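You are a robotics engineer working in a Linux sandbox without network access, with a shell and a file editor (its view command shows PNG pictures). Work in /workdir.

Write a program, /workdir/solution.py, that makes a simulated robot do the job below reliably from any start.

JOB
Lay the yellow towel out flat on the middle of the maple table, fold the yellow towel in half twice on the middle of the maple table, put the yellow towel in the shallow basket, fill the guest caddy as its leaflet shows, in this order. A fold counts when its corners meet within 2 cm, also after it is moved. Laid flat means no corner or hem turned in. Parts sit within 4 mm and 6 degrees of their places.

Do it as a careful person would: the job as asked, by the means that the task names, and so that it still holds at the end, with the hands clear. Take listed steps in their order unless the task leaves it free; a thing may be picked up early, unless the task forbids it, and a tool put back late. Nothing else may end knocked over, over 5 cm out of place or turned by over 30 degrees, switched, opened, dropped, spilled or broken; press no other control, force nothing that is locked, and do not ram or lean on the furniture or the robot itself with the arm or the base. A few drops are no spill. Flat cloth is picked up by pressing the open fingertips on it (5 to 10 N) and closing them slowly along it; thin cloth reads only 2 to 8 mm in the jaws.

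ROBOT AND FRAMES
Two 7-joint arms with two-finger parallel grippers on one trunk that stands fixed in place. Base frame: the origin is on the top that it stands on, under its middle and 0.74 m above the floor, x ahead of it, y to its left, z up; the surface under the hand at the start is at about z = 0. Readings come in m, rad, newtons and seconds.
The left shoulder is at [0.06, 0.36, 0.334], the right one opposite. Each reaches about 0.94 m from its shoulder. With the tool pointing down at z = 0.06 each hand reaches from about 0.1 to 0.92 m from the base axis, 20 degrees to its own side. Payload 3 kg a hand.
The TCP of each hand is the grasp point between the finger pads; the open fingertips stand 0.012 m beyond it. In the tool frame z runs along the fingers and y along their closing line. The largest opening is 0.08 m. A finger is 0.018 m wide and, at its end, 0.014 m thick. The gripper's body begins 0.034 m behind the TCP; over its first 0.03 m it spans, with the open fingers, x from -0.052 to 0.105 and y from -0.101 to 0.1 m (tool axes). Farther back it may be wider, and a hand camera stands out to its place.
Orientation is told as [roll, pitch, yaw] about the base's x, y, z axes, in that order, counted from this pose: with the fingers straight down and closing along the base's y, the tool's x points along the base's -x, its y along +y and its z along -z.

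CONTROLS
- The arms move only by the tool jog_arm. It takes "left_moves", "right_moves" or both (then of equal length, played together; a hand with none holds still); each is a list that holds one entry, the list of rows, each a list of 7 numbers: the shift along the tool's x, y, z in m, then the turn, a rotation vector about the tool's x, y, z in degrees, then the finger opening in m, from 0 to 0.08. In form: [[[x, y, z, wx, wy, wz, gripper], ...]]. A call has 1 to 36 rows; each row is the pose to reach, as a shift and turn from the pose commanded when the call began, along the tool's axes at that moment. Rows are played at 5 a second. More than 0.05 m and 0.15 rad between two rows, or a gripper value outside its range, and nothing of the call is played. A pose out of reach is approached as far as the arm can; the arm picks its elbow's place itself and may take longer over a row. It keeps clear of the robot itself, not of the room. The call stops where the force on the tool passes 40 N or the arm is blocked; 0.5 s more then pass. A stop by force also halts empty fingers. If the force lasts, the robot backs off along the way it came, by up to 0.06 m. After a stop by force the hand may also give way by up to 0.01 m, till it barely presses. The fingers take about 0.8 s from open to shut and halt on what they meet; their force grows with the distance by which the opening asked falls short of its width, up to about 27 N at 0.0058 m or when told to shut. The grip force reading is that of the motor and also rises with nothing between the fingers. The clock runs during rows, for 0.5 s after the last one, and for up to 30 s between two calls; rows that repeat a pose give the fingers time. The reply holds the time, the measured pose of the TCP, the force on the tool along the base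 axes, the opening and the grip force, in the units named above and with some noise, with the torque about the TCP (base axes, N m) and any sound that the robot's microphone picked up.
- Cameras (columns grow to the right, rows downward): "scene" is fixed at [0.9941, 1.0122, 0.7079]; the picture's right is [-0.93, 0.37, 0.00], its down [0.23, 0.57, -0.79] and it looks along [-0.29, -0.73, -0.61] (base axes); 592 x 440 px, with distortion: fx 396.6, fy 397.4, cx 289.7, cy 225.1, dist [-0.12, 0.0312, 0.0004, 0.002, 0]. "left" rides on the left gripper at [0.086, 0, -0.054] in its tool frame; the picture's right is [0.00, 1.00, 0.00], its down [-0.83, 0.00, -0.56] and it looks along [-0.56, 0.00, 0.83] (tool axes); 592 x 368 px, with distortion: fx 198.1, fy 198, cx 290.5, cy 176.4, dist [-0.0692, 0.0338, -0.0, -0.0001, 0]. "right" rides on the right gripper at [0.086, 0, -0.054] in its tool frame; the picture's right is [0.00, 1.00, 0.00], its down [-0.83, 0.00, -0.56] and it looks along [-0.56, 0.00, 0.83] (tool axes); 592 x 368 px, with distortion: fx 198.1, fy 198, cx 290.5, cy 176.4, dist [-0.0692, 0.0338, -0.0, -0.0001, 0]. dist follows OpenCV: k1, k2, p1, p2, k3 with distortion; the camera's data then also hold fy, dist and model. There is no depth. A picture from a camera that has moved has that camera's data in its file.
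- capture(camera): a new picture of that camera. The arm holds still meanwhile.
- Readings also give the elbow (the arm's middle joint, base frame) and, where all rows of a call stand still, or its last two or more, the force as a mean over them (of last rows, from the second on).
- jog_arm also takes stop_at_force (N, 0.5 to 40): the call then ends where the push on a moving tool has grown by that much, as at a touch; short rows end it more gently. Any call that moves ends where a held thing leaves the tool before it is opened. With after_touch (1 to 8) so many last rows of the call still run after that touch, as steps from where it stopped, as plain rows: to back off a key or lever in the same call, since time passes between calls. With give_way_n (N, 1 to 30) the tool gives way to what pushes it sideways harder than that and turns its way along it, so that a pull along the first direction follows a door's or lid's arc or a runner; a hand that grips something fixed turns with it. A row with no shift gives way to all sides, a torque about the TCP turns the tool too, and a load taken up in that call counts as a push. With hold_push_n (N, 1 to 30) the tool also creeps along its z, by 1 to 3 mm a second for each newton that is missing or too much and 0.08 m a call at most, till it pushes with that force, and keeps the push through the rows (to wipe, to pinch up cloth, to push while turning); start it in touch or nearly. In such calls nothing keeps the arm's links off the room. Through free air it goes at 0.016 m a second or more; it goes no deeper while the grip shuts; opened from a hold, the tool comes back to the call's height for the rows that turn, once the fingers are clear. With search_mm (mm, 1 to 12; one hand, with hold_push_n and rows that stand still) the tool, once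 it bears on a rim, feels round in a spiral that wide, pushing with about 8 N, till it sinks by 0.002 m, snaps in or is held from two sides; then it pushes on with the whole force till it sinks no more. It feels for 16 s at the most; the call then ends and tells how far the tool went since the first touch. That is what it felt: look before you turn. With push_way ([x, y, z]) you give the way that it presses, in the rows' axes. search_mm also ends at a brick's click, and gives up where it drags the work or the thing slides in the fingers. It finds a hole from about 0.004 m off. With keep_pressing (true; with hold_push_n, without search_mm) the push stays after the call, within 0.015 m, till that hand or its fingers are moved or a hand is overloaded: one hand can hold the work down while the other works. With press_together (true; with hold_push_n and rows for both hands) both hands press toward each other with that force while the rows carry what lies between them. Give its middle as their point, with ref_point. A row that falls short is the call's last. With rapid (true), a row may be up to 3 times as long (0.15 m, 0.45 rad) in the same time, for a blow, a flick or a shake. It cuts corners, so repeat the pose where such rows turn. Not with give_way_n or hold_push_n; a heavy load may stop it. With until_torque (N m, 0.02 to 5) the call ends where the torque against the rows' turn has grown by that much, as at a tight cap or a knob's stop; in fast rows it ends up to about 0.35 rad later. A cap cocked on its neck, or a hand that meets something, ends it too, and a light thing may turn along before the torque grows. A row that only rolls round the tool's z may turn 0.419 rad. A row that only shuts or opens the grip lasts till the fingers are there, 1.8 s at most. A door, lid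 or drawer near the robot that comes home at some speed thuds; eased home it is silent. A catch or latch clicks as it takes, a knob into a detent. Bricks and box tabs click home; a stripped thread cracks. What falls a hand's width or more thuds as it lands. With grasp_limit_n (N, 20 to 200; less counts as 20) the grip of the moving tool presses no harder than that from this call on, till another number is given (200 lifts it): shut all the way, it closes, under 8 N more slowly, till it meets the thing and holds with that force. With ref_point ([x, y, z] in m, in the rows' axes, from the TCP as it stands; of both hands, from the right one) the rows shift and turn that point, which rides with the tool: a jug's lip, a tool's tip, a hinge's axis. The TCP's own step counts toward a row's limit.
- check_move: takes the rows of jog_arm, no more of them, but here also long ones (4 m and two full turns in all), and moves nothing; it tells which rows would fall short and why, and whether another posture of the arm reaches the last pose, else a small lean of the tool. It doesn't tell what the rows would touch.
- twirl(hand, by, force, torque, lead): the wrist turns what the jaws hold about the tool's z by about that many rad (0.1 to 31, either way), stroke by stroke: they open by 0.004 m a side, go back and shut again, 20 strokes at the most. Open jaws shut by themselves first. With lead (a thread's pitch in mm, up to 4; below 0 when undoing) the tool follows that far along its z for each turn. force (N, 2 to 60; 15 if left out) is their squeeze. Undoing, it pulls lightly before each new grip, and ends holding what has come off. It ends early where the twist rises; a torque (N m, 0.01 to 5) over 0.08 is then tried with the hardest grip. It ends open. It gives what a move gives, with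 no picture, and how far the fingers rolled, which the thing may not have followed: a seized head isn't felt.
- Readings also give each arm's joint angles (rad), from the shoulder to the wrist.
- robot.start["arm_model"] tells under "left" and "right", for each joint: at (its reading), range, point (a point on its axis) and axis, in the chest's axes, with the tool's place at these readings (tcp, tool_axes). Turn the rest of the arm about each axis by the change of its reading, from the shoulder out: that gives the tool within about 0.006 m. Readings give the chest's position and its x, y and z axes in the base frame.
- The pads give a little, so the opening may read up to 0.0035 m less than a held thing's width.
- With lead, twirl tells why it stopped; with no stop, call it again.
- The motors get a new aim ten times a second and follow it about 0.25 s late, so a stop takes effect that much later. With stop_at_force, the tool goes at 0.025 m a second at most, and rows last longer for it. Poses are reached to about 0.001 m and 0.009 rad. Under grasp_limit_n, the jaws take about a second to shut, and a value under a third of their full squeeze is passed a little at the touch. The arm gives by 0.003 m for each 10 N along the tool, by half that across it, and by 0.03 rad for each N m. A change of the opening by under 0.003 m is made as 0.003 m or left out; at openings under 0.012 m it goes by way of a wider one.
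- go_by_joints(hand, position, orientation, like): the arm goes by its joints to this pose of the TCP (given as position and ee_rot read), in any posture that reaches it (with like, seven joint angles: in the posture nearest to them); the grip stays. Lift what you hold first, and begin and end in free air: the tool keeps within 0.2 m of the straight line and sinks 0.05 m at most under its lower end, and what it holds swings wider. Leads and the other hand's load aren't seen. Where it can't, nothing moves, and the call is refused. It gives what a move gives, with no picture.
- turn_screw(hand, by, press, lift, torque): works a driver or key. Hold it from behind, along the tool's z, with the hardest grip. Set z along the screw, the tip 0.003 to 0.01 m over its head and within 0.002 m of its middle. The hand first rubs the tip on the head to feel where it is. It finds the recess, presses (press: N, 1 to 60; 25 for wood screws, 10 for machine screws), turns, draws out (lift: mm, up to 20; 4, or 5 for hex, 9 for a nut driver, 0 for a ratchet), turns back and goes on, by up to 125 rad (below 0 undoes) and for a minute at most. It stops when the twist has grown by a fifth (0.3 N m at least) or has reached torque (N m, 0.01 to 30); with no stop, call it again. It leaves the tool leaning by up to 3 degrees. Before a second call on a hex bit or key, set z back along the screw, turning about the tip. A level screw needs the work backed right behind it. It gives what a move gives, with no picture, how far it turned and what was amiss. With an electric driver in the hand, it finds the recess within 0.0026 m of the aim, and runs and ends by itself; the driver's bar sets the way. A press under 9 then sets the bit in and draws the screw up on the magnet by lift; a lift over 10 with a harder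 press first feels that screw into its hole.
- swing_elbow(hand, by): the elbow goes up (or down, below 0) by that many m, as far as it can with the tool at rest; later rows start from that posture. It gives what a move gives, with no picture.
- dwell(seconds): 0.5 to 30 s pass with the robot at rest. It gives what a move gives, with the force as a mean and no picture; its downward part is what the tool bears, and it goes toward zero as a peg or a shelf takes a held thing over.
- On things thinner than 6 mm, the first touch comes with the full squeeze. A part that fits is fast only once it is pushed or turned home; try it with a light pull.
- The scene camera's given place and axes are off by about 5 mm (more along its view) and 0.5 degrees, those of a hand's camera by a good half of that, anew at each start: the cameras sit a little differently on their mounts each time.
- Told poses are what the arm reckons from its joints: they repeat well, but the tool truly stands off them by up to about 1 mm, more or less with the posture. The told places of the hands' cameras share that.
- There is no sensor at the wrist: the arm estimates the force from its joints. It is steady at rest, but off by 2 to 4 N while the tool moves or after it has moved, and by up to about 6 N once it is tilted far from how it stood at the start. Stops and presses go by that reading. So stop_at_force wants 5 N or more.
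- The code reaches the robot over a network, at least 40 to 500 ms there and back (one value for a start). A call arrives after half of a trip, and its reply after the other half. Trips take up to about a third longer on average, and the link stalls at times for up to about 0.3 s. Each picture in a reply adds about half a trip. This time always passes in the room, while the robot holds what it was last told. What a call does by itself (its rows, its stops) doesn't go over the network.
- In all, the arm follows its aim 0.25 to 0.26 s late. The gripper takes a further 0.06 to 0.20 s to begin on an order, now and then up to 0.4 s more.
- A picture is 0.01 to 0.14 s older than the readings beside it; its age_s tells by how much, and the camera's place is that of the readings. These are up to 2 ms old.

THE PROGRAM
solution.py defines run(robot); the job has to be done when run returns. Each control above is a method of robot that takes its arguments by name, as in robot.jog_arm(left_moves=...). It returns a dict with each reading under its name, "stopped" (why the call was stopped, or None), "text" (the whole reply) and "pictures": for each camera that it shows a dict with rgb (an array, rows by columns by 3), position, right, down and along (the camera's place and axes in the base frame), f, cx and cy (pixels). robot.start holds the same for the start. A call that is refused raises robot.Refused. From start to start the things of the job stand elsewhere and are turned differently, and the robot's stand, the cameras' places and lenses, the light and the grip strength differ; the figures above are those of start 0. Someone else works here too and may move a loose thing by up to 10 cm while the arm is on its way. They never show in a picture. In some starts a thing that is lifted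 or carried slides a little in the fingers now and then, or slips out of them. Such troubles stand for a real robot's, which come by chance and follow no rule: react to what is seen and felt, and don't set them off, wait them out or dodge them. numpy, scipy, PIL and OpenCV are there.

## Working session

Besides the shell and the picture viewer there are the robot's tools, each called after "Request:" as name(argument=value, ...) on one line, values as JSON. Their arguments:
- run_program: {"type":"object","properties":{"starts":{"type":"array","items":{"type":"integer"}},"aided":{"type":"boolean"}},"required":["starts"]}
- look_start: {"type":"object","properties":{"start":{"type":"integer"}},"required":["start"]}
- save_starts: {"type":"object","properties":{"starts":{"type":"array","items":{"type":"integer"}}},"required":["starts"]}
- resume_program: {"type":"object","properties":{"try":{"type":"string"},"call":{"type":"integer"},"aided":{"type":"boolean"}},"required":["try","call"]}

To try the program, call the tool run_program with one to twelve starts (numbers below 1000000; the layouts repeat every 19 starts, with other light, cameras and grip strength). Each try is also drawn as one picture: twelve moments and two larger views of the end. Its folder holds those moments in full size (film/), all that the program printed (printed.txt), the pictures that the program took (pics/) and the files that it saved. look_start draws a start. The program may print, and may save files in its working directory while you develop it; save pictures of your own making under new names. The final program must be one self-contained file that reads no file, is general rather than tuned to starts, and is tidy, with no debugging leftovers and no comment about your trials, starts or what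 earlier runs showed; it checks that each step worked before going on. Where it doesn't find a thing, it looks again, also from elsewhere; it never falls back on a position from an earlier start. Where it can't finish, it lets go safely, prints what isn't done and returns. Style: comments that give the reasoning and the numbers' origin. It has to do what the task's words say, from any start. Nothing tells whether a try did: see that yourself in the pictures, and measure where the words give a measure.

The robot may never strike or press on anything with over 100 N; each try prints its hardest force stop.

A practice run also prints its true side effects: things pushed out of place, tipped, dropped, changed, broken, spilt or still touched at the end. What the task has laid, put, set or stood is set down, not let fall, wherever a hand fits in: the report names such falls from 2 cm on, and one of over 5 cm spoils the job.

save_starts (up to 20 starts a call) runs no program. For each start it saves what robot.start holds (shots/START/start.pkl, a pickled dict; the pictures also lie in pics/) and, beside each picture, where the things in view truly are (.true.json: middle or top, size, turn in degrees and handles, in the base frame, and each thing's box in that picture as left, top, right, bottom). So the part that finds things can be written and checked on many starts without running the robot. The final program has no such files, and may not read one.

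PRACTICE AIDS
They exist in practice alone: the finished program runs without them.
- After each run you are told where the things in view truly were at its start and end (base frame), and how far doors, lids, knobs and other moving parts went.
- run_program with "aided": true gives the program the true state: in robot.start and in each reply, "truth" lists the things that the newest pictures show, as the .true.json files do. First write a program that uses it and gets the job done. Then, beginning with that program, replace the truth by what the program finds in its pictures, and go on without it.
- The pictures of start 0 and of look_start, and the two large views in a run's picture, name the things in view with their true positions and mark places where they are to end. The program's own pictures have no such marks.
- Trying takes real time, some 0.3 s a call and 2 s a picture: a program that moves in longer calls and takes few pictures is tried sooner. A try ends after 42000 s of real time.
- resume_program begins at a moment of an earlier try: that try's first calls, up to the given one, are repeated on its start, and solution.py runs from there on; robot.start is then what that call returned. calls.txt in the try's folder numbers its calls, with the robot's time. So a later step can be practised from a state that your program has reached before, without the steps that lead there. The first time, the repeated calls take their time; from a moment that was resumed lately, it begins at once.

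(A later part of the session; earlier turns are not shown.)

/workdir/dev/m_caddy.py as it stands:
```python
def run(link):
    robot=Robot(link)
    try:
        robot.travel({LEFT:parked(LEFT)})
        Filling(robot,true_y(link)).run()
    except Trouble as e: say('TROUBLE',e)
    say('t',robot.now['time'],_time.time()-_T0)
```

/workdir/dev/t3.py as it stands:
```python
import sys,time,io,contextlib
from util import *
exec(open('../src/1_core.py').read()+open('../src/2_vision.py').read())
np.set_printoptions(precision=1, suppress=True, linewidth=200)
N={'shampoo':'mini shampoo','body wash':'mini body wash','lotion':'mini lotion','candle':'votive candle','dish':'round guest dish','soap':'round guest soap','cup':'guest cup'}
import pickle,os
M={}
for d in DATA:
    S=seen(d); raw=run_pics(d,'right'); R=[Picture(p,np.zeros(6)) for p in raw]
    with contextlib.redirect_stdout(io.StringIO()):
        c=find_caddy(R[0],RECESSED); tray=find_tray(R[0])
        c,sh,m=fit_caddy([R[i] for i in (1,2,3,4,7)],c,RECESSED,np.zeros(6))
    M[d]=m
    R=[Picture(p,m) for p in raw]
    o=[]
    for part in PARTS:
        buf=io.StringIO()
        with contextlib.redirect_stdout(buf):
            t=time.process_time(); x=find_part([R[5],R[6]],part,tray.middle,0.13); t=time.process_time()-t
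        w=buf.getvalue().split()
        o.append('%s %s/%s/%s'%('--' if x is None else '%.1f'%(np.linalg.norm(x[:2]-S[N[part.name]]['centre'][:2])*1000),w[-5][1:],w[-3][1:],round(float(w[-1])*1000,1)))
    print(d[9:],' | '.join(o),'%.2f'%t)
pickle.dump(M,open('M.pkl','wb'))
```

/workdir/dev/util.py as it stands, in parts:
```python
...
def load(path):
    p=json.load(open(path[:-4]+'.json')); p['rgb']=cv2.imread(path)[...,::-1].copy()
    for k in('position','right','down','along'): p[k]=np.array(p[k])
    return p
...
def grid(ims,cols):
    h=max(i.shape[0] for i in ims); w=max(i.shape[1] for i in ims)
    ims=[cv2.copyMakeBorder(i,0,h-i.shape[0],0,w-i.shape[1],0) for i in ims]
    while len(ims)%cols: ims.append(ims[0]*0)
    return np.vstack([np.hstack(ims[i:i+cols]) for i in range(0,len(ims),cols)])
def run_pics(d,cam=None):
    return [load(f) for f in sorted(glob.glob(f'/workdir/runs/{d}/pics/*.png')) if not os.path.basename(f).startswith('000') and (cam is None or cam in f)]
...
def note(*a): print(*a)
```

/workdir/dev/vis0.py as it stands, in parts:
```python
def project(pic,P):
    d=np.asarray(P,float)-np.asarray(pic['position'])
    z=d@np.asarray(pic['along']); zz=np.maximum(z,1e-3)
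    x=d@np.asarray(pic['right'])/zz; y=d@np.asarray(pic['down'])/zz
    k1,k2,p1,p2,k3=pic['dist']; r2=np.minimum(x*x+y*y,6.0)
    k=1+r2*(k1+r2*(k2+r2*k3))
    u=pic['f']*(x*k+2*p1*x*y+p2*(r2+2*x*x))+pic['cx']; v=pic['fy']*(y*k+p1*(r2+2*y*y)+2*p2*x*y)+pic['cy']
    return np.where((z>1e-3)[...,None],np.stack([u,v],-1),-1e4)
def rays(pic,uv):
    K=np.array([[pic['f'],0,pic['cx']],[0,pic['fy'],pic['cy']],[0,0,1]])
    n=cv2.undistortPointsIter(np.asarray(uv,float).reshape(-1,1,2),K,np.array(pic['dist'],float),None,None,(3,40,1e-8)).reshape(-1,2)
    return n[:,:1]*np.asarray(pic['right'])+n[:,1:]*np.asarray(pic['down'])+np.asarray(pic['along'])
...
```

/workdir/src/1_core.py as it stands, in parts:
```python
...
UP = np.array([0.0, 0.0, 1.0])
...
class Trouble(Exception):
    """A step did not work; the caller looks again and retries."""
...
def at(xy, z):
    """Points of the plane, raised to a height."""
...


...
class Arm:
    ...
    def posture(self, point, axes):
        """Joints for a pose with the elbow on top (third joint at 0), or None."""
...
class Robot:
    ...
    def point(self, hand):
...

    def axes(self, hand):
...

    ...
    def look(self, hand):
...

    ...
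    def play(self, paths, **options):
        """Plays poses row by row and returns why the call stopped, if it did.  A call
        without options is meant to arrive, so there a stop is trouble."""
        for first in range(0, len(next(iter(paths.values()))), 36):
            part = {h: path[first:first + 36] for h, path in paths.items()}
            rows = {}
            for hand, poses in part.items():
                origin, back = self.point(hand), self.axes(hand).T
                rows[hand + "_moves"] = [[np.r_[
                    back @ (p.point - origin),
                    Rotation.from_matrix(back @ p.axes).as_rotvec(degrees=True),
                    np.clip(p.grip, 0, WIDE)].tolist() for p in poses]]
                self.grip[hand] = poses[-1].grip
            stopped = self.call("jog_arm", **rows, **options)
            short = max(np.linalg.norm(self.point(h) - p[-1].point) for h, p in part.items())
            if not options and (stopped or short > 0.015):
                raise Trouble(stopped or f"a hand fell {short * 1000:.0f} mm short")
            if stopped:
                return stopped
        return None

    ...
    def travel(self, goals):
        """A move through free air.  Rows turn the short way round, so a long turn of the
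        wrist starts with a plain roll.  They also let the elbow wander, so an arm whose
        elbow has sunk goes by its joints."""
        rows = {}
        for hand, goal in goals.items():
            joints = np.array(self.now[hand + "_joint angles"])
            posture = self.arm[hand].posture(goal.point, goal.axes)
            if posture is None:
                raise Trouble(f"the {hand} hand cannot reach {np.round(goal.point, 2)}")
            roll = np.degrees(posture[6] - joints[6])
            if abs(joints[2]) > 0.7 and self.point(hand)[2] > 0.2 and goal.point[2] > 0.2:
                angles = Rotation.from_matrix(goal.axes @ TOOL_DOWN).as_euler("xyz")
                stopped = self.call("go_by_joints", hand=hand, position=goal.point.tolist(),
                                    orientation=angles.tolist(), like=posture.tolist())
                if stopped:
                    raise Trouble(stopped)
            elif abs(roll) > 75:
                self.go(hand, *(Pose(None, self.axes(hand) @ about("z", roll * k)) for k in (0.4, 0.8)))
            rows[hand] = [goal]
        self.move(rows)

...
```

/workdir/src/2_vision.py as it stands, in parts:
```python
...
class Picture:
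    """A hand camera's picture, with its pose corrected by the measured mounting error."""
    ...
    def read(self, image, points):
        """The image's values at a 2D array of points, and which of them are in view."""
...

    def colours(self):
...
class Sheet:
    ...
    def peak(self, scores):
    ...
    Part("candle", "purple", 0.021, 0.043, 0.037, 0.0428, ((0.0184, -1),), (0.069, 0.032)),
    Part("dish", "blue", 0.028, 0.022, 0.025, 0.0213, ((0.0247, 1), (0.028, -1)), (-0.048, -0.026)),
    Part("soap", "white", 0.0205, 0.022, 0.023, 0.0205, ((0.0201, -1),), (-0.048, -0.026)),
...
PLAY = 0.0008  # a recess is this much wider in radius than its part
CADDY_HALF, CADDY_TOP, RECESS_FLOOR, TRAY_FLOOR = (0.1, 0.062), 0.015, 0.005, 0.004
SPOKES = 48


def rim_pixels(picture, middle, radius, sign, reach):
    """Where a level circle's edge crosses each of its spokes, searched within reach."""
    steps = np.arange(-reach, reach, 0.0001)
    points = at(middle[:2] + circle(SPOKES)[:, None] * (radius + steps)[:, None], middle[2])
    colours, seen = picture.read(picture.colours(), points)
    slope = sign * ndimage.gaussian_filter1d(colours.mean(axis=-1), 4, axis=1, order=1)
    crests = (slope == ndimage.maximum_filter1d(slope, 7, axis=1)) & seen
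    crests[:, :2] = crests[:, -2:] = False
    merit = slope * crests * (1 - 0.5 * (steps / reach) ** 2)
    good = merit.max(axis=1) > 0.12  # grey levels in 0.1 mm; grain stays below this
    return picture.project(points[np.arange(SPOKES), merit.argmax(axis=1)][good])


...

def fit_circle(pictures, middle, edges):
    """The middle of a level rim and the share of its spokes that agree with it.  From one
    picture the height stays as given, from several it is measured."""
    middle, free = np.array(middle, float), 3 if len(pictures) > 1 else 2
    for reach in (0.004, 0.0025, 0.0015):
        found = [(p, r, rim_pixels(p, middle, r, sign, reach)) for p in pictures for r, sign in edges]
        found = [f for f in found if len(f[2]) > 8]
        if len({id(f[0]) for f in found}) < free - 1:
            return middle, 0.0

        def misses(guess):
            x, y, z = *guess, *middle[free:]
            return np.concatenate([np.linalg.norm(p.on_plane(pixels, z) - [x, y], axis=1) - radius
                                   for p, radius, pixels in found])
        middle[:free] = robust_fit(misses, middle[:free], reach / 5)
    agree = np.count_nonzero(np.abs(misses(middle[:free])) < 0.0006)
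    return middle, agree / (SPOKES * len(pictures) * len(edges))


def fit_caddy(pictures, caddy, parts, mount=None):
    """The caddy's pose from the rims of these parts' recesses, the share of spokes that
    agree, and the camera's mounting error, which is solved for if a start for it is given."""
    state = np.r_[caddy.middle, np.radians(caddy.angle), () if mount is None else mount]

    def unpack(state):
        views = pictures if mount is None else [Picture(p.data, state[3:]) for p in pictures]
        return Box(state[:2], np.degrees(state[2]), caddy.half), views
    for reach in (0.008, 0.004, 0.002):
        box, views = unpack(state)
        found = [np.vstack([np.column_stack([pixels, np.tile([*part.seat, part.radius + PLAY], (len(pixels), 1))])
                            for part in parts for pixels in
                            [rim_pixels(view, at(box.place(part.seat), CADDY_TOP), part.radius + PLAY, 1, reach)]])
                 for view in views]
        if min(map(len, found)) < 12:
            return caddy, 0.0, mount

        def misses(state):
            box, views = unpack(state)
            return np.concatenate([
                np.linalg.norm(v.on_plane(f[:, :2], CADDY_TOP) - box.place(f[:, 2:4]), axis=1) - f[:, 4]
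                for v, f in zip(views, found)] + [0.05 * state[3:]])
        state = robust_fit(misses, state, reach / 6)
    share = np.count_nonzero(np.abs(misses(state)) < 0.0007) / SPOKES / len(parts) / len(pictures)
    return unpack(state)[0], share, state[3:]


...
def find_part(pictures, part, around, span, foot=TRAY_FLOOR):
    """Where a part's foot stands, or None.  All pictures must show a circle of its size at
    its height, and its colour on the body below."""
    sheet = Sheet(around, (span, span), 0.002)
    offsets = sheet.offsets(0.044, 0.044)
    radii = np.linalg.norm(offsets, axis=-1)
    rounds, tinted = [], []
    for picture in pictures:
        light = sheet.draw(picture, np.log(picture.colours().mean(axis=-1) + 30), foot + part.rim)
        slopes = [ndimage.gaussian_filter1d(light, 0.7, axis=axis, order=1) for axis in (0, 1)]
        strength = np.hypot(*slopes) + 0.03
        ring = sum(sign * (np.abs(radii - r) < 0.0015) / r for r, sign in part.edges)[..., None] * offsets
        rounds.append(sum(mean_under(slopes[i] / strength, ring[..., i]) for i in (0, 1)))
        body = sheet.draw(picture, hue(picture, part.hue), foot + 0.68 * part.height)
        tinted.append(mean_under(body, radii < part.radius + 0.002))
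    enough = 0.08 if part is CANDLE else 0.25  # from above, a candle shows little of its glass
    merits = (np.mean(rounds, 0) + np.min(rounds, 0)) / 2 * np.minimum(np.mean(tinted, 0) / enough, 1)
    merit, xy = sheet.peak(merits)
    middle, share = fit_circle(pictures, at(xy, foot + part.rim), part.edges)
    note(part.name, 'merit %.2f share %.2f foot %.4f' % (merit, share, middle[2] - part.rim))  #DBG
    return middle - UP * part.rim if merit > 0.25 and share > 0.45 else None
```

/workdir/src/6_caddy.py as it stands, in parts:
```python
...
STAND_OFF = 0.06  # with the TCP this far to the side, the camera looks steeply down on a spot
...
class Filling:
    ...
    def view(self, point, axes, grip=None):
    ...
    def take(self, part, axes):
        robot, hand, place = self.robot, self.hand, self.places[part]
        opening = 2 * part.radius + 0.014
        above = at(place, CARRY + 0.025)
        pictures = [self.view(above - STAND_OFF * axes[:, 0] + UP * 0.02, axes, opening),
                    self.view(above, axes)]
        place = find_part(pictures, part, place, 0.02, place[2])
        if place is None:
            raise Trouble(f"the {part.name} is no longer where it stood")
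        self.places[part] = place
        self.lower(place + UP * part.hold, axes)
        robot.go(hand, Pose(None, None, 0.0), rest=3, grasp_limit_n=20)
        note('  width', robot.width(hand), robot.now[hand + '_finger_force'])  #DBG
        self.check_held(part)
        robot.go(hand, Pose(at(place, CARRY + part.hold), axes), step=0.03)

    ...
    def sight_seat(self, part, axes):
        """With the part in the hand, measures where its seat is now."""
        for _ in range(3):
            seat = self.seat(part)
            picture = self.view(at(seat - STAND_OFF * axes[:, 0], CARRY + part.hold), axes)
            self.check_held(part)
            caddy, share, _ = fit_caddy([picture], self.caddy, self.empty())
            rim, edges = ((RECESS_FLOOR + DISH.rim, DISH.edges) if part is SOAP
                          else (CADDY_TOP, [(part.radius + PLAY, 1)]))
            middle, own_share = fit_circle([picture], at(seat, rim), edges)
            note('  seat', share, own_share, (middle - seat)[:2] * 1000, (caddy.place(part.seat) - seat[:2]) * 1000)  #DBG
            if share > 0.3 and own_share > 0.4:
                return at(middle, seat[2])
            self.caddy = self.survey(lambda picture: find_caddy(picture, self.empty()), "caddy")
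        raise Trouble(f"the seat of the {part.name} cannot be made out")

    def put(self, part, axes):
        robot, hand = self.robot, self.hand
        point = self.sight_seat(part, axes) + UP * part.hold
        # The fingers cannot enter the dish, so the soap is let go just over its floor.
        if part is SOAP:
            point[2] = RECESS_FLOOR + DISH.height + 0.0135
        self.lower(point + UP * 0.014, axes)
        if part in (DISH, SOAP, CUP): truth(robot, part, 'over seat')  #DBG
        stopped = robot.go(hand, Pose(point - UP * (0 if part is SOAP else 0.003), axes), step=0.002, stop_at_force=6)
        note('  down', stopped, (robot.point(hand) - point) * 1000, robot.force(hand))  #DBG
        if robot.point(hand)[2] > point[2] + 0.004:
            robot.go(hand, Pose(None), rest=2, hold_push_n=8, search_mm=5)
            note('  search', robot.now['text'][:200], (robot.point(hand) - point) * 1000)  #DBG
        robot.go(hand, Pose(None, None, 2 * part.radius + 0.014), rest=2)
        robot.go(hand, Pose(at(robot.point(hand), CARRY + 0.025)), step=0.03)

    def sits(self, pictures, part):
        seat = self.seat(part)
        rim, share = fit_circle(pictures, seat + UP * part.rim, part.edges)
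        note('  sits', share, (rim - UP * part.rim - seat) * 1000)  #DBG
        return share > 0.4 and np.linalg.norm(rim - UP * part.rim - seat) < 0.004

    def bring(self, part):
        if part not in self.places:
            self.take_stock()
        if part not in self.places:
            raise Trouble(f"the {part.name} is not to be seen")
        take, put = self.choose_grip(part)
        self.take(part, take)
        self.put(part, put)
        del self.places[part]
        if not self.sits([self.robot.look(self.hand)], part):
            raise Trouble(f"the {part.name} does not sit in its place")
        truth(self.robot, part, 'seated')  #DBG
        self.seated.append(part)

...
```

```bash
cd /workdir/runs; tail -qn2 041_start{190,193,194,196,205}/log.txt; echo; tail -n 30 041_start192/log.txt | cut -c1-330; echo; tail -n 11 041_start206/log.txt; echo; cat 041_start191/log.txt; cat 041_start191/calls.txt | tr '\n' ';'; grep -h "settled\|first" 041_start19[046]/log.txt | awk '{printf "%s", $2; if (NR%2==0) printf "  "}'
```

```text
TROUBLE the dish is no longer where it stood
t 136.2 596.3
TROUBLE the dish is no longer where it stood
t 135.9 590
TROUBLE the dish is no longer where it stood
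t 132.9 590.2
TROUBLE the dish is no longer where it stood
t 126.8 565.9
TROUBLE the dish is no longer where it stood
t 138.2 601.4

body wash grip 130 120 0 [8.0,8.0]
body wash merit 0.85 share 0.95 foot 0.0038
  first [0.3,1.2,12.0]
  settled [-0.029,-0.317,-0.155]
  width 0.029 21.7
  seat 0.8 1 [0.101,0.098] [0.157,0.201]
  first [-0.7,0.4,12.4]
  settled [-0.588,-0.112,-0.6]
  down None [0.312,0.088,-0.5] [-2.0,-2.1,5.0]
  sits 0.7917 [0.473,0.869,0.0]
  T seated t=74 [0.7,0.3,-78.5] [0.005, 0.083] 0
lotion grip 60 60 0 [8.0,8.0]
lotion merit 0.78 share 0.85 foot 0.0043
  first [0.3,-0.1,11.4]
  settled [0.122,-0.27,0.178]
  width 0.0291 16.3
  seat 0.724 1 [0.111,-0.047] [0.095,-0.098]
  first [-0.6,0.9,12.0]
  settled [0.285,-0.447,0.4]
  down stopped in row 8 (right hand): the force on the tool changed by as much as was asked; the commanded pose now lies on the row's line, as far along as the tool got [0.7,-0.3,4.2] [-1.3,0.3,2.3]
  search time: 111.8
left_position: [0.4199, 0.5199, 0.33]
left_ee_rot: [0.0, 0.0, 0.0]
left_contact_force: [-1.3, 0.7, -0.2]
left_mean force: [-1.32, 0.87, -0.24]
left_moment: [-0.14, -0.19, -0.11]
left_grip_ [5.5,-3.2,3.9]
  sits 0.7917 [5.3,-2.9,0.0]
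TROUBLE the lotion does not sit in its place
t 115.1 544.9

shampoo merit 0.94 share 0.98 foot 0.0042
body wash merit 0.94 share 0.98 foot 0.0043
lotion merit 0.90 share 0.96 foot 0.0048
candle merit 0.92 share 1.00 foot 0.0047
dish merit 0.43 share 0.56 foot 0.0051
soap merit 0.93 share 0.90 foot 0.0048
cup merit 0.90 share 0.97 foot 0.0045
shampoo grip 120 120 0 [8.0,8.0]
shampoo merit 0.20 share 0.52 foot -0.0052
TROUBLE the shampoo is no longer where it stood
t 32.1 127.2

caddy merit 2.27
caddy merit 2.11
calibrated left [0.652,0.012] 82.58 0.9844 [2.3,0.6,-4.0,-4.8,-1.4,-2.1]
TROUBLE a hand fell 227 mm short
t 36.9 127
1 1.6 s jog_arm;2 2.9 s jog_arm;3 3.2 s capture;4 9.2 s jog_arm;5 13.4 s jog_arm;6 13.7 s capture;7 15.6 s jog_arm;8 15.9 s capture;9 18.5 s jog_arm;10 23.8 s jog_arm;11 24.3 s capture;12 26.2 s jog_arm;13 31.5 s jog_arm;14 31.9 s capture;15 35.8 s jog_arm;16 36.9 s jog_arm;[0.2,0.3,12.1][0.363,0.173,0.213]  [-0.5,0.8,12.3][-0.323,-0.801,-0.4]  [0.6,0.8,11.8][-0.084,-0.601,0.212]  [0.3,-0.1,11.5][0.321,0.857,0.8]  [-0.4,-0.1,12.4][-0.192,-0.47,-0.302]  [-0.1,-0.5,13.1][-0.209,0.775,-0.3]  [-0.7,0.2,11.5][0.638,-0.318,0.723]  [-0.2,-0.2,12.3][-0.437,-0.067,-0.1]  [0.2,-0.1,12.3][-0.319,0.103,-0.237]  [-0.3,-0.8,12.8][0.065,-0.028,0.5]  [-0.5,-0.3,12.3][0.111,0.348,-0.096]  [0.2,-0.2,12.3][-0.492,-0.071,-0.4]  [-0.5,0.3,11.8][0.662,0.66,0.017]  [-0.3,0.3,12.6][0.205,-0.113,-0.1]  [-0.3,-0.2,12.1][1.04,0.258,0.084]  [-0.3,-0.1,12.5][-0.32,-0.009,-0.8]  [-0.2,0.5,11.8][-0.16,0.532,0.076]  [-0.6,-0.0,13.0][-0.078,0.296,-0.7]  [0.3,0.2,12.3][-0.569,-0.147,0.052]  [-0.7,0.7,11.8][-0.634,-0.964,-0.6]  [0.3,-0.2,12.1][0.23,0.598,-0.121]  [-0.1,-0.3,12.2][-0.572,-0.112,0.0]  [0.1,-0.5,11.2][0.522,0.548,0.404]  [0.1,-0.7,11.4][-0.1,-0.044,0.3]  
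```

```bash
cd /workdir/runs; ls 041_start191 041_start191/pics 041_start206/pics | tr '\n' ' '; grep -h "^dish m" 041_start{190,193,194,196,205}/log.txt; cd ../dev; python3 - <<'EOF'
from util import *
ims=[]
for d in('041_start190','041_start194','041_start206'):
    P=run_pics(d,'right'); ims+=[p['rgb'][...,::-1] for p in P[-2:]]
cv2.imwrite('/workdir/v/a.png',grid(ims,2))
EOF
```

```text
041_start191: calls.txt film film.png log.txt pics printed.txt solution.py  041_start191/pics: 000_left.json 000_left.png 000_right.json 000_right.png 000_scene.json 000_scene.png 003_right.json 003_right.png 007_left.json 007_left.png 010_left.json 010_left.png 014_left.json 014_left.png 018_left.json 018_left.png  041_start206/pics: 000_left.json 000_left.png 000_right.json 000_right.png 000_scene.json 000_scene.png 003_right.json 003_right.png 007_right.json 007_right.png 009_right.json 009_right.png 013_right.json 013_right.png 016_right.json 016_right.png 020_right.json 020_right.png 022_right.json 022_right.png 026_right.json 026_right.png 030_right.json 030_right.png 032_right.json 032_right.png dish merit 0.44 share 0.60 foot 0.0040
dish merit 0.11 share 0.59 foot 0.0030
dish merit 0.47 share 0.63 foot 0.0043
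dish merit 0.09 share 0.58 foot 0.0033
dish merit 0.49 share 0.67 foot 0.0044
dish merit 0.12 share 0.85 foot 0.0028
dish merit 0.50 share 0.66 foot 0.0037
dish merit 0.11 share 0.73 foot 0.0027
dish merit 0.43 share 0.59 foot 0.0041
dish merit 0.11 share 0.65 foot 0.0030
```

View /workdir/v/a.png

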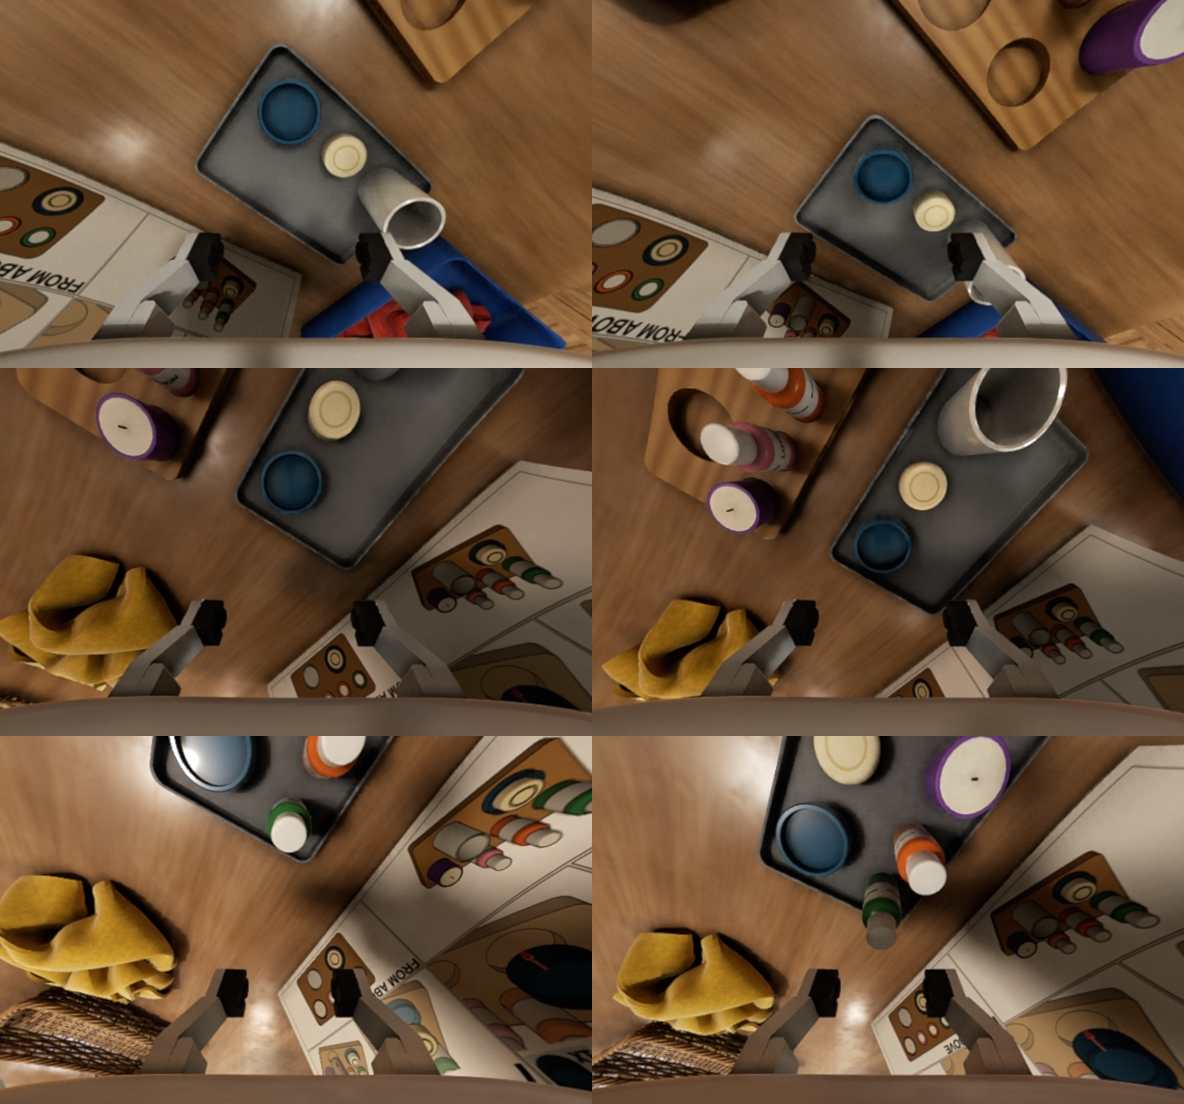

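```bash
cd /workdir; python3 - <<'EOF'
import pickle,numpy as np,json
st=pickle.load(open('/workdir/shots/0/start.pkl','rb'))
m=st['arm_model']['left']; print(m['axis'],m['range'])
for k in ('014','018'):
    j=json.load(open(f'/workdir/runs/041_start191/pics/{k}_left.json')); print(j['position'],j['right'])
EOF
cat runs/041_start191/calls.txt | head -3
```

```text
[[0.0, 0.0, -1.0], [0.0976, 0.9952, 0.0], [0.3825, -0.0375, -0.9232], [0.1426, 0.9896, 0.0188], [-0.8693, 0.1161, 0.4804], [0.1324, 0.9912, 0.0], [0.0011, -0.0002, 1.0]] [[-2.86234, 2.86234], [-1.72788, 1.72788], [-2.86234, 2.86234], [0.10472, 3.03687], [-2.86234, 2.86234], [-0.57596, 3.12414], [-3.64774, 2.07694]]
[0.6474, 0.0942, 0.2045] [1.0, -0.0003, -0.0009]
[0.7327, 0.0077, 0.2045] [-0.0031, -1.0, -0.0051]
1 1.6 s jog_arm
2 2.9 s jog_arm
3 3.2 s capture
```

View /workdir/runs/041_start191/film.png

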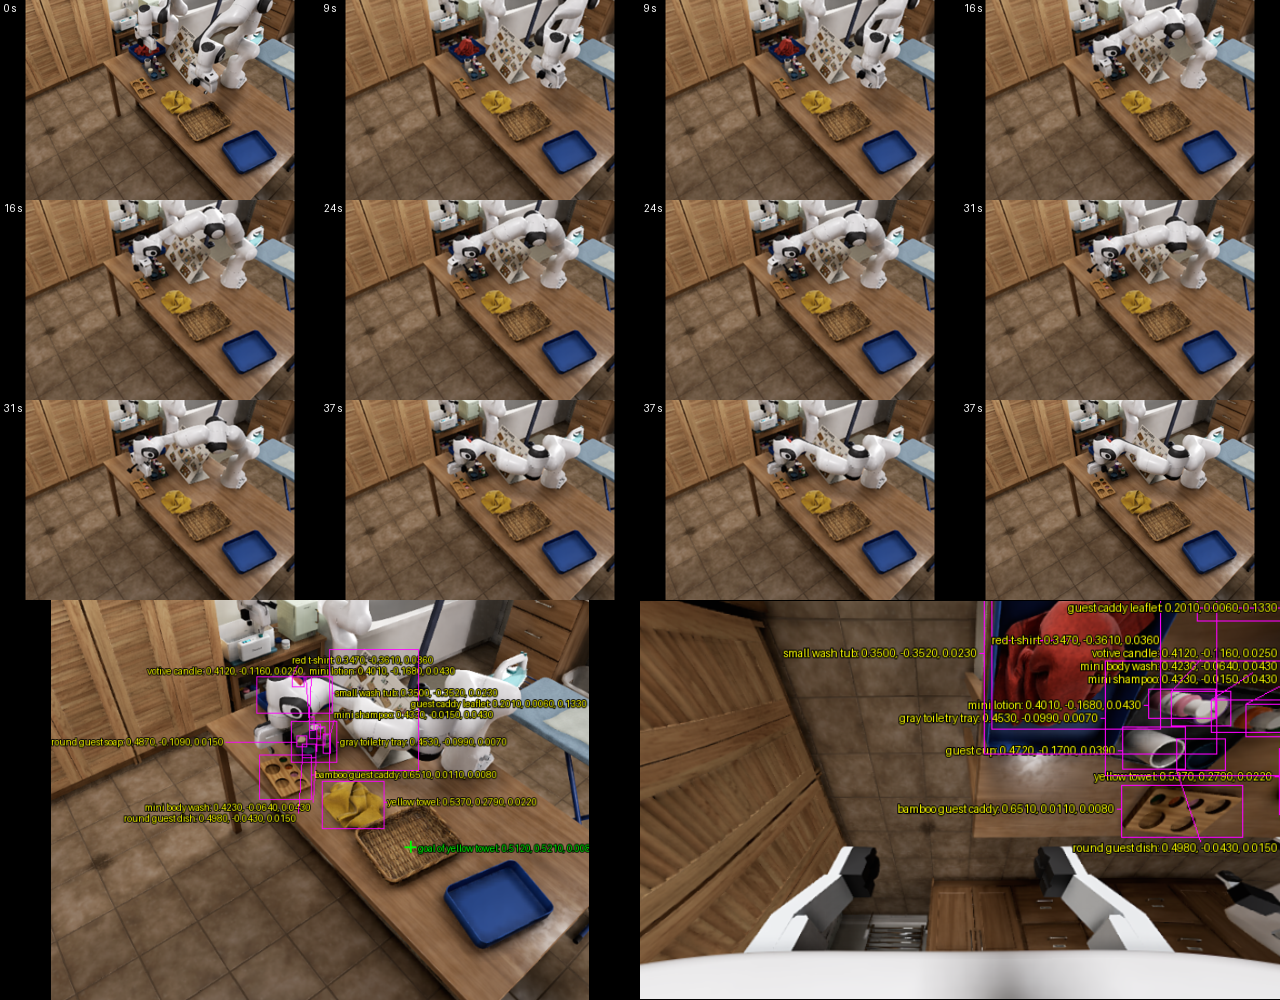

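```bash
cd /workdir; python3 - <<'EOF'
s=open('src/1_core.py').read()
s=s.replace("roll = np.degrees(posture[6] - joints[6])\n","roll = np.degrees(posture[6] - joints[6]) * (1 if hand == RIGHT else -1)\n")
s=s.replace('''                raise Trouble(stopped or f"a hand fell''','''                note(self.now['text'][:300].split('time:')[0])  #DBG
                raise Trouble(stopped or f"a hand fell''')
open('src/1_core.py','w').write(s)
s=open('src/2_vision.py').read()
s=s.replace('''def rim_pixels(picture, middle, radius, sign, reach):
''','''def rim_pixels(picture, middle, radius, sign, reach, channel):
''').replace("colours.mean(axis=-1), 4, axis=1","colours[..., channel], 4, axis=1")
s=s.replace("def fit_circle(pictures, middle, edges):","def fit_circle(pictures, middle, edges, channel=BLUE):").replace("r, sign, reach)) for p","r, sign, reach, channel)) for p").replace("PLAY, 1, reach)]]","PLAY, 1, reach, RED)]]")
s=s.replace("SPOKES = 48\n","SPOKES = 48\nRED, BLUE = 0, 2  # bamboo is brightest in red; the parts' rims stand out from wood in blue\n")
s=s.replace("np.log(picture.colours().mean(axis=-1) + 30)","np.log(picture.colours()[..., BLUE] + 20)")
a=s.index("    enough = 0.08 if")
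s=s[:a]+'''    enough = 0.08 if part is CANDLE else 0.25  # from above, a candle shows little of its glass
    colour = np.minimum(np.mean(tinted, 0) / enough, 1)
    merit, xy = sheet.peak((np.mean(rounds, 0) + np.min(rounds, 0)) / 2 * colour * (colour > 0.5))
    middle, share = fit_circle(pictures, at(xy, foot + part.rim), part.edges)
    note(part.name, 'merit %.2f share %.2f foot %.4f' % (merit, share, middle[2] - part.rim))  #DBG
    return middle - UP * part.rim if merit > 0.15 and share > 0.45 else None
'''
open('src/2_vision.py','w').write(s)
s=open('src/6_caddy.py').read()
s=s.replace('''        place = find_part(pictures, part, place, 0.02, place[2])
        if place is None:
            raise Trouble(f"the {part.name} is no longer where it stood")
        self.places[part] = place
''','''        rim, share = fit_circle(pictures, place + UP * part.rim, part.edges)
        note('  refined', share, (rim - UP * part.rim - place) * 1000)  #DBG
        if share < 0.4:
            raise Trouble(f"the {part.name} is no longer where it stood")
        place = self.places[part] = rim - UP * part.rim
''')
s=s.replace('''            rim, edges = ((RECESS_FLOOR + DISH.rim, DISH.edges) if part is SOAP
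                          else (CADDY_TOP, [(part.radius + PLAY, 1)]))
            middle, own_share = fit_circle([picture], at(seat, rim), edges)
''','''            if part is SOAP:
                middle, own_share = fit_circle([picture], at(seat, RECESS_FLOOR + DISH.rim), DISH.edges)
            else:
                middle, own_share = fit_circle([picture], at(seat, CADDY_TOP), [(part.radius + PLAY, 1)], RED)
''')
s=s.replace('''step=0.002, stop_at_force=6)''','''step=0.002, stop_at_force=10)''').replace("if robot.point(hand)[2] > point[2] + 0.004:","if robot.point(hand)[2] > point[2] + 0.007:").replace("note('  down', stopped,","note('  down', bool(stopped),")
s=s.replace("robot.now['text'][:200],","robot.now['text'].split('time:')[0], robot.now['text'][-200:],")
a=s.index("    def sits"); b=s.index("    def bring")
s=s[:a]+'''    def sits(self, part):
        """Whether a part stands at the depth of its seat; two views measure its height."""
        robot, hand, seat = self.robot, self.hand, self.seat(part)
        pictures = [robot.look(hand)]
        pictures.append(self.view(robot.point(hand) - STAND_OFF * robot.axes(hand)[:, 0] + UP * 0.02, robot.axes(hand)))
        rim, share = fit_circle(pictures, seat + UP * part.rim, part.edges)
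        off = rim - UP * part.rim - seat
        note('  sits', share, off * 1000)  #DBG
        return share > 0.4 and abs(off[2]) < 0.003

'''+s[b:]
s=s.replace("self.sits([self.robot.look(self.hand)], part)","self.sits(part)")
open('src/6_caddy.py','w').write(s)
EOF
cd dev; python3 t3.py; cat > t4.py <<'EOF'
import sys,time,io,contextlib,re
from util import *
exec(open('../src/1_core.py').read()+open('../src/2_vision.py').read())
np.set_printoptions(precision=1, suppress=True, linewidth=200)
for d,part,xy in [('041_start190',DISH,(.476,-.112)),('041_start193',DISH,(.49,-.105)),('041_start194',DISH,(.475,-.073)),('041_start196',DISH,(.478,-.206)),('041_start205',DISH,(.479,-.405)),('041_start206',SHAMPOO,(.408,.008))]:
    m=np.array(eval([l for l in open(f'../runs/{d}/log.txt') if l.startswith('calib')][0].split()[-1]))/1000
    R=[Picture(p,m) for p in run_pics(d,'right')[-2:]]
    x,sh=fit_circle(R,at(xy,.004+part.rim),part.edges); print((x-at(xy,.004+part.rim))*1000,sh, end=' '); find_part(R,part,np.array(xy),.05)
EOF
python3 t4.py
```

```text
190 1.0 .81/.90/4.1 | 0.3 .96/.97/3.9 | 0.7 .94/.97/4.1 | 0.5 .90/.00/4.3 | 0.7 .53/.73/4.1 | 0.6 .93/.99/3.9 | 0.8 .89/.00/4.0 0.04
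191 0.3 .95/.98/3.7 | 0.4 .96/.97/4.2 | 0.4 .85/.88/4.1 | 0.4 .90/.99/4.3 | 1.1 .48/.72/3.9 | 0.6 .93/.97/3.7 | 0.9 .77/.98/3.7 0.04
192 0.7 .94/.98/3.9 | 0.8 .95/.98/3.7 | 0.7 .88/.96/3.9 | 0.7 .89/.99/4.1 | 0.9 .46/.70/3.7 | 0.9 .93/.99/3.6 | 0.7 .63/.98/3.7 0.04
193 1.0 .87/.89/4.2 | 1.3 .97/.97/3.9 | 1.0 .96/.98/4.3 | 1.4 .90/.99/4.1 | 1.4 .47/.68/4.1 | 1.2 .93/.95/3.9 | 1.5 .74/.93/3.4 0.04
194 0.3 .98/.00/3.8 | 0.2 .96/.98/3.9 | 0.8 .92/.93/4.1 | 1.2 .91/.00/4.0 | 0.8 .48/.77/3.8 | 0.3 .94/.95/3.7 | 0.9 .78/.99/3.8 0.03
196 0.8 .96/.00/3.9 | 0.7 .97/.98/3.9 | 0.6 .86/.92/4.4 | 0.5 .90/.00/4.4 | 1.0 .55/.66/3.8 | 0.8 .93/.98/3.8 | 0.6 .73/.96/3.9 0.04
197 2.3 .88/.89/4.2 | 1.4 .96/.81/4.1 | 0.6 .94/.98/4.8 | 1.2 .89/.96/4.9 | 1.6 .45/.65/4.0 | 0.9 .93/.91/4.3 | 0.2 .76/.98/4.0 0.05
198 0.9 .74/.91/3.8 | 0.2 .96/.99/4.1 | 0.3 .90/.94/4.3 | 0.7 .87/.98/4.9 | 0.9 .50/.72/3.7 | 0.4 .93/.95/3.8 | 0.7 .73/.97/3.8 0.04
199 1.0 .97/.00/4.1 | 0.5 .95/.98/4.2 | 0.4 .93/.98/4.3 | 0.8 .90/.00/4.4 | 0.8 .52/.72/4.2 | 1.0 .92/.98/4.1 | 0.7 .83/.00/3.9 0.04
203 1.2 .88/.94/3.7 | 0.9 .97/.99/3.5 | 0.6 .96/.97/3.8 | 0.8 .90/.99/3.8 | 0.8 .52/.71/3.6 | 0.5 .93/.94/3.5 | 0.5 .79/.98/3.6 0.04
205 0.5 .92/.97/3.3 | 0.4 .96/.98/3.2 | 0.3 .95/.99/3.5 | 0.2 .89/.99/4.1 | 0.1 .49/.62/3.9 | 0.1 .93/.98/3.5 | 0.6 .66/.98/3.2 0.04
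206 0.3 .94/.99/3.3 | 0.5 .95/.98/3.6 | 1.1 .93/.96/4.1 | 0.9 .90/.00/4.0 | 0.6 .48/.66/3.8 | 0.8 .94/.99/3.6 | 0.8 .74/.00/3.9 0.04
207 0.5 .96/.00/4.6 | 1.2 .96/.97/4.7 | 0.8 .92/.94/5.2 | 1.0 .89/.97/5.5 | 0.9 .46/.66/4.9 | 0.2 .93/.00/4.7 | 0.3 .78/.96/4.0 0.05
214 0.8 .97/.98/3.4 | 1.0 .97/.00/3.3 | 0.8 .92/.98/3.7 | 1.2 .89/.00/3.8 | 0.7 .48/.74/3.3 | 1.2 .93/.95/3.4 | 0.9 .73/.98/3.4 0.04
[-0.8 -0.8 -1.3] 0.7447916666666666 dish merit 0.56 share 0.74 foot 0.0027
[-1.1  0.2 -0.7] 0.7760416666666666 dish merit 0.57 share 0.78 foot 0.0033
[ 0.2 -0.2 -1.3] 0.8854166666666666 dish merit 0.73 share 0.89 foot 0.0027
[-0.8  1.  -1.4] 0.84375 dish merit 0.62 share 0.84 foot 0.0026
[-0.2  0.5 -1.1] 0.7083333333333334 dish merit 0.58 share 0.71 foot 0.0029
[ 0.4 -0.3  0.1] 0.6458333333333334 shampoo merit 0.53 share 0.67 foot 0.0037
```

```bash
cd /workdir; sed -i 's/Part("dish", "blue", 0.028, 0.022, 0.025, 0.0213,/Part("dish", "blue", 0.028, 0.022, 0.026, 0.0207,/' src/2_vision.py; python3 build.py dev/m_caddy.py
```

```text
824 lines
```

Request:
run_program(starts=[191,192,206,214], aided=true)

```text
start 191: the program ran to its end; ended at 244 s after 161 calls; force stops 0; side effects: none; picture: runs/042_start191/film.png
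truly, at the start (base frame, m): yellow towel middle [0.537, 0.279, 0.022], its own corners [[0.521, 0.218, 0.003], [0.447, 0.337, 0.004], [0.51, 0.342, 0.041], [0.593, 0.185, 0.003]], 29% lying open; middle of the maple table top [0.46, 0.28, 0.0], turned 90.0 degrees; towel basket top [0.512, 0.521, 0.008], turned 81.0 degrees; bamboo guest caddy middle [0.651, 0.011, 0.008], turned 82.0 degrees; mini shampoo middle [0.433, -0.015, 0.043], turned 78.0 degrees; mini lotion middle [0.401, -0.168, 0.043], turned 78.0 degrees; mini body wash middle [0.423, -0.064, 0.043], turned 78.0 degrees; votive candle middle [0.412, -0.116, 0.025], turned 78.0 degrees; round guest dish middle [0.498, -0.043, 0.015], turned 78.0 degrees; guest cup middle [0.472, -0.17, 0.039], turned 78.0 degrees; round guest soap middle [0.487, -0.109, 0.015], turned 78.0 degrees; shallow basket middle [0.512, 0.521, 0.023], turned 81.0 degrees; gray toiletry tray middle [0.453, -0.099, 0.007], turned 78.0 degrees; guest caddy leaflet middle [0.201, 0.006, 0.133], turned 78.0 degrees
truly, at the end (base frame, m): yellow towel middle [0.537, 0.279, 0.022], its own corners [[0.521, 0.218, 0.003], [0.447, 0.337, 0.004], [0.51, 0.342, 0.041], [0.593, 0.185, 0.003]], 29% lying open; towel basket top [0.512, 0.521, 0.008], turned 81.0 degrees; bamboo guest caddy middle [0.651, 0.011, 0.008], turned 82.0 degrees; mini shampoo middle [0.609, -0.061, 0.044], turned 78.0 degrees; mini lotion middle [0.621, 0.03, 0.044], turned 78.0 degrees; mini body wash middle [0.615, -0.015, 0.044], turned 78.0 degrees; votive candle middle [0.629, 0.083, 0.026], turned 129.0 degrees; round guest dish middle [0.672, -0.041, 0.016], turned 108.0 degrees; guest cup middle [0.684, 0.042, 0.04], turned 79.0 degrees; round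 guest soap middle [0.671, -0.041, 0.03], turned 19.0 degrees; gray toiletry tray middle [0.453, -0.099, 0.007], turned 78.0 degrees; red t-shirt middle [0.347, -0.361, 0.036], its own corners (two of the hem, then the upper outer ends) [[0.426, -0.357, 0.005], [0.354, -0.365, 0.005], [0.298, -0.263, 0.005], [0.402, -0.438, 0.005]], the middle of its top edge [0.263, -0.338, 0.009], 20% lying open; small wash tub middle [0.35, -0.352, 0.023], turned 90.0 degrees; guest caddy leaflet middle [0.201, 0.006, 0.133], turned 78.0 degrees
t 243.2 934.8

start 192: the program ran to its end; ended at 66 s after 49 calls; force stops 0; side effects: none; picture: runs/042_start192/film.png
truly, at the start (base frame, m): yellow towel middle [0.537, 0.279, 0.022], its own corners [[0.521, 0.218, 0.003], [0.447, 0.337, 0.004], [0.51, 0.342, 0.041], [0.593, 0.185, 0.003]], 29% lying open; middle of the maple table top [0.46, 0.28, 0.0], turned 90.0 degrees; towel basket top [0.494, 0.623, 0.008], turned 108.0 degrees; bamboo guest caddy middle [0.632, -0.13, 0.008], turned -99.0 degrees; mini shampoo middle [0.415, 0.006, 0.043], turned 90.0 degrees; mini lotion middle [0.415, -0.15, 0.043], turned 90.0 degrees; mini body wash middle [0.415, -0.044, 0.043], turned 90.0 degrees; votive candle middle [0.415, -0.097, 0.025], turned 90.0 degrees; round guest dish middle [0.485, -0.008, 0.015], turned 90.0 degrees; guest cup middle [0.485, -0.138, 0.039], turned 90.0 degrees; round guest soap middle [0.487, -0.075, 0.015], turned 90.0 degrees; gray toiletry tray middle [0.452, -0.072, 0.007], turned 90.0 degrees; shallow basket middle [0.494, 0.623, 0.023], turned 108.0 degrees; guest caddy leaflet middle [0.216, 0.035, 0.133], turned 98.0 degrees; red t-shirt middle [0.347, -0.361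, 0.036], its own corners (two of the hem, then the upper outer ends) [[0.426, -0.357, 0.005], [0.354, -0.365, 0.005], [0.298, -0.263, 0.005], [0.402, -0.438, 0.005]], the middle of its top edge [0.263, -0.338, 0.009], 20% lying open
truly, at the end (base frame, m): yellow towel middle [0.537, 0.279, 0.022], its own corners [[0.521, 0.218, 0.003], [0.447, 0.337, 0.004], [0.51, 0.342, 0.041], [0.593, 0.185, 0.003]], 29% lying open; middle of the maple table top [0.46, 0.28, 0.0], turned 90.0 degrees; towel basket top [0.494, 0.623, 0.008], turned 108.0 degrees; bamboo guest caddy middle [0.632, -0.13, 0.008], turned -99.0 degrees; mini shampoo middle [0.677, -0.06, 0.044], turned 90.0 degrees; mini lotion middle [0.415, -0.15, 0.043], turned 90.0 degrees; mini body wash middle [0.418, -0.041, 0.043], turned 83.0 degrees; votive candle middle [0.415, -0.097, 0.025], turned 90.0 degrees; round guest dish middle [0.485, -0.008, 0.015], turned 90.0 degrees; guest cup middle [0.485, -0.138, 0.039], turned 90.0 degrees; round guest soap middle [0.487, -0.075, 0.015], turned 90.0 degrees; gray toiletry tray middle [0.452, -0.072, 0.007], turned 90.0 degrees; guest caddy leaflet middle [0.216, 0.035, 0.133], turned 98.0 degrees; red t-shirt middle [0.347, -0.361, 0.036], its own corners (two of the hem, then the upper outer ends) [[0.426, -0.357, 0.005], [0.354, -0.365, 0.005], [0.298, -0.263, 0.005], [0.402, -0.438, 0.005]], the middle of its top edge [0.263, -0.338, 0.009], 20% lying open; small wash tub middle [0.35, -0.352, 0.023], turned 90.0 degrees; shallow basket middle [0.494, 0.623, 0.023], turned 108.0 degrees
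TROUBLE stopped in row 4 (right hand): the held thing left the tool; the commanded pose is now the measured one
t 65.9 168.7

start 206: the program ran to its end; ended at 122 s after 99 calls; force stops 0; side effects: none; picture: runs/042_start206/film.png
truly, at the start (base frame, m): yellow towel middle [0.537, 0.279, 0.022], its own corners [[0.521, 0.218, 0.003], [0.447, 0.337, 0.004], [0.51, 0.342, 0.041], [0.593, 0.185, 0.003]], 29% lying open; middle of the maple table top [0.46, 0.28, 0.0], turned 90.0 degrees; towel basket top [0.525, 0.553, 0.008], turned 65.0 degrees; bamboo guest caddy middle [0.637, -0.123, 0.008], turned -179.0 degrees; mini shampoo middle [0.408, 0.008, 0.043], turned 90.0 degrees; mini lotion middle [0.408, -0.148, 0.043], turned 90.0 degrees; mini body wash middle [0.408, -0.042, 0.043], turned 90.0 degrees; votive candle middle [0.408, -0.095, 0.025], turned 90.0 degrees; round guest dish middle [0.478, -0.006, 0.015], turned 90.0 degrees; guest cup middle [0.478, -0.136, 0.039], turned 90.0 degrees; round guest soap middle [0.48, -0.073, 0.015], turned 90.0 degrees; shallow basket middle [0.525, 0.553, 0.023], turned 65.0 degrees; gray toiletry tray middle [0.445, -0.07, 0.007], turned 90.0 degrees; guest caddy leaflet middle [0.205, 0.037, 0.133], turned 93.0 degrees; red t-shirt middle [0.347, -0.361, 0.036], its own corners (two of the hem, then the upper outer ends) [[0.426, -0.357, 0.005], [0.354, -0.365, 0.005], [0.298, -0.263, 0.005], [0.402, -0.438, 0.005]], the middle of its top edge [0.263, -0.338, 0.009], 20% lying open
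truly, at the end (base frame, m): yellow towel middle [0.537, 0.279, 0.022], its own corners [[0.521, 0.218, 0.003], [0.447, 0.337, 0.004], [0.51, 0.342, 0.041], [0.593, 0.185, 0.003]], 29% lying open; middle of the maple table top [0.46, 0.28, 0.0], turned 90.0 degrees; towel basket top [0.525, 0.553, 0.008], turned 65.0 degrees; bamboo guest caddy middle [0.636, -0.123, 0.008], turned -179.0 degrees; mini shampoo middle [0.712, -0.154, 0.044], turned 90.0 degrees; mini lotion middle [0.621, -0.156, 0.044], turned 70.0 degrees; mini body wash middle [0.666, -0.156, 0.044], turned 100.0 degrees; votive candle middle [0.567, -0.156, 0.026], turned 90.0 degrees; round guest dish middle [0.478, -0.006, 0.015], turned 90.0 degrees; guest cup middle [0.478, -0.136, 0.039], turned 90.0 degrees; round guest soap middle [0.48, -0.073, 0.015], turned 90.0 degrees; gray toiletry tray middle [0.445, -0.07, 0.007], turned 90.0 degrees; red t-shirt middle [0.347, -0.361, 0.036], its own corners (two of the hem, then the upper outer ends) [[0.426, -0.357, 0.005], [0.354, -0.365, 0.005], [0.298, -0.263, 0.005], [0.402, -0.438, 0.005]], the middle of its top edge [0.263, -0.338, 0.009], 20% lying open; small wash tub middle [0.35, -0.352, 0.023], turned 90.0 degrees; shallow basket middle [0.525, 0.553, 0.023], turned 65.0 degrees; guest caddy leaflet middle [0.205, 0.037, 0.133], turned 93.0 degrees
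TROUBLE the candle does not sit in its place
t 122 383.8

start 214: the program ran to its end; ended at 211 s after 160 calls; force stops 0; side effects: none; picture: runs/042_start214/film.png
truly, at the start (base frame, m): yellow towel middle [0.537, 0.329, 0.022], its own corners [[0.521, 0.268, 0.003], [0.447, 0.387, 0.004], [0.51, 0.392, 0.041], [0.593, 0.235, 0.003]], 29% lying open; middle of the maple table top [0.46, 0.33, 0.0], turned 90.0 degrees; towel basket top [0.484, 0.58, 0.008], turned 95.0 degrees; bamboo guest caddy middle [0.635, 0.047, 0.008], turned -103.0 degrees; mini shampoo middle [0.402, 0.048, 0.043], turned 95.0 degrees; mini lotion middle [0.414, -0.107, 0.043], turned 95.0 degrees; mini body wash middle [0.406, -0.002, 0.043], turned 95.0 degrees; votive candle middle [0.41, -0.055, 0.025], turned 95.0 degrees; round guest dish middle [0.473, 0.04, 0.015], turned 95.0 degrees; guest cup middle [0.483, -0.09, 0.039], turned 95.0 degrees; round guest soap middle [0.48, -0.027, 0.015], turned 95.0 degrees; gray toiletry tray middle [0.445, -0.027, 0.007], turned 95.0 degrees; shallow basket middle [0.484, 0.58, 0.023], turned 95.0 degrees; guest caddy leaflet middle [0.198, 0.057, 0.133], turned 85.0 degrees; red t-shirt middle [0.347, -0.311, 0.036], its own corners (two of the hem, then the upper outer ends) [[0.426, -0.307, 0.005], [0.354, -0.315, 0.005], [0.298, -0.213, 0.005], [0.402, -0.388, 0.005]], the middle of its top edge [0.263, -0.288, 0.009], 20% lying open; small wash tub middle [0.35, -0.302, 0.023], turned 90.0 degrees
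truly, at the end (base frame, m): yellow towel middle [0.537, 0.329, 0.022], its own corners [[0.521, 0.268, 0.003], [0.447, 0.387, 0.004], [0.51, 0.392, 0.041], [0.593, 0.235, 0.003]], 29% lying open; middle of the maple table top [0.46, 0.33, 0.0], turned 90.0 degrees; towel basket top [0.484, 0.58, 0.008], turned 95.0 degrees; bamboo guest caddy middle [0.635, 0.047, 0.008], turned -103.0 degrees; mini shampoo middle [0.684, 0.113, 0.044], turned 95.0 degrees; mini lotion middle [0.664, 0.023, 0.044], turned 94.0 degrees; mini body wash middle [0.674, 0.068, 0.044], turned 95.0 degrees; votive candle middle [0.652, -0.028, 0.026], turned 95.0 degrees; round guest dish middle [0.622, 0.099, 0.021], turned -15.0 degrees; guest cup middle [0.6, 0.017, 0.04], turned 95.0 degrees; round guest soap middle [0.619, 0.1, 0.035], turned 114.0 degrees; gray toiletry tray middle [0.445, -0.027, 0.007], turned 95.0 degrees; guest caddy leaflet middle [0.198, 0.057, 0.133], turned 85.0 degrees; red t-shirt middle [0.347, -0.311, 0.036], its own corners (two of the hem, then the upper outer ends) [[0.426, -0.307, 0.005], [0.354, -0.315, 0.005], [0.298, -0.213, 0.005], [0.402, -0.388, 0.005]], the middle of its top edge [0.263, -0.288, 0.009], 20% lying open; small wash tub middle [0.35, -0.302, 0.023], turned 90.0 degrees
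t 210.5 795.5
```

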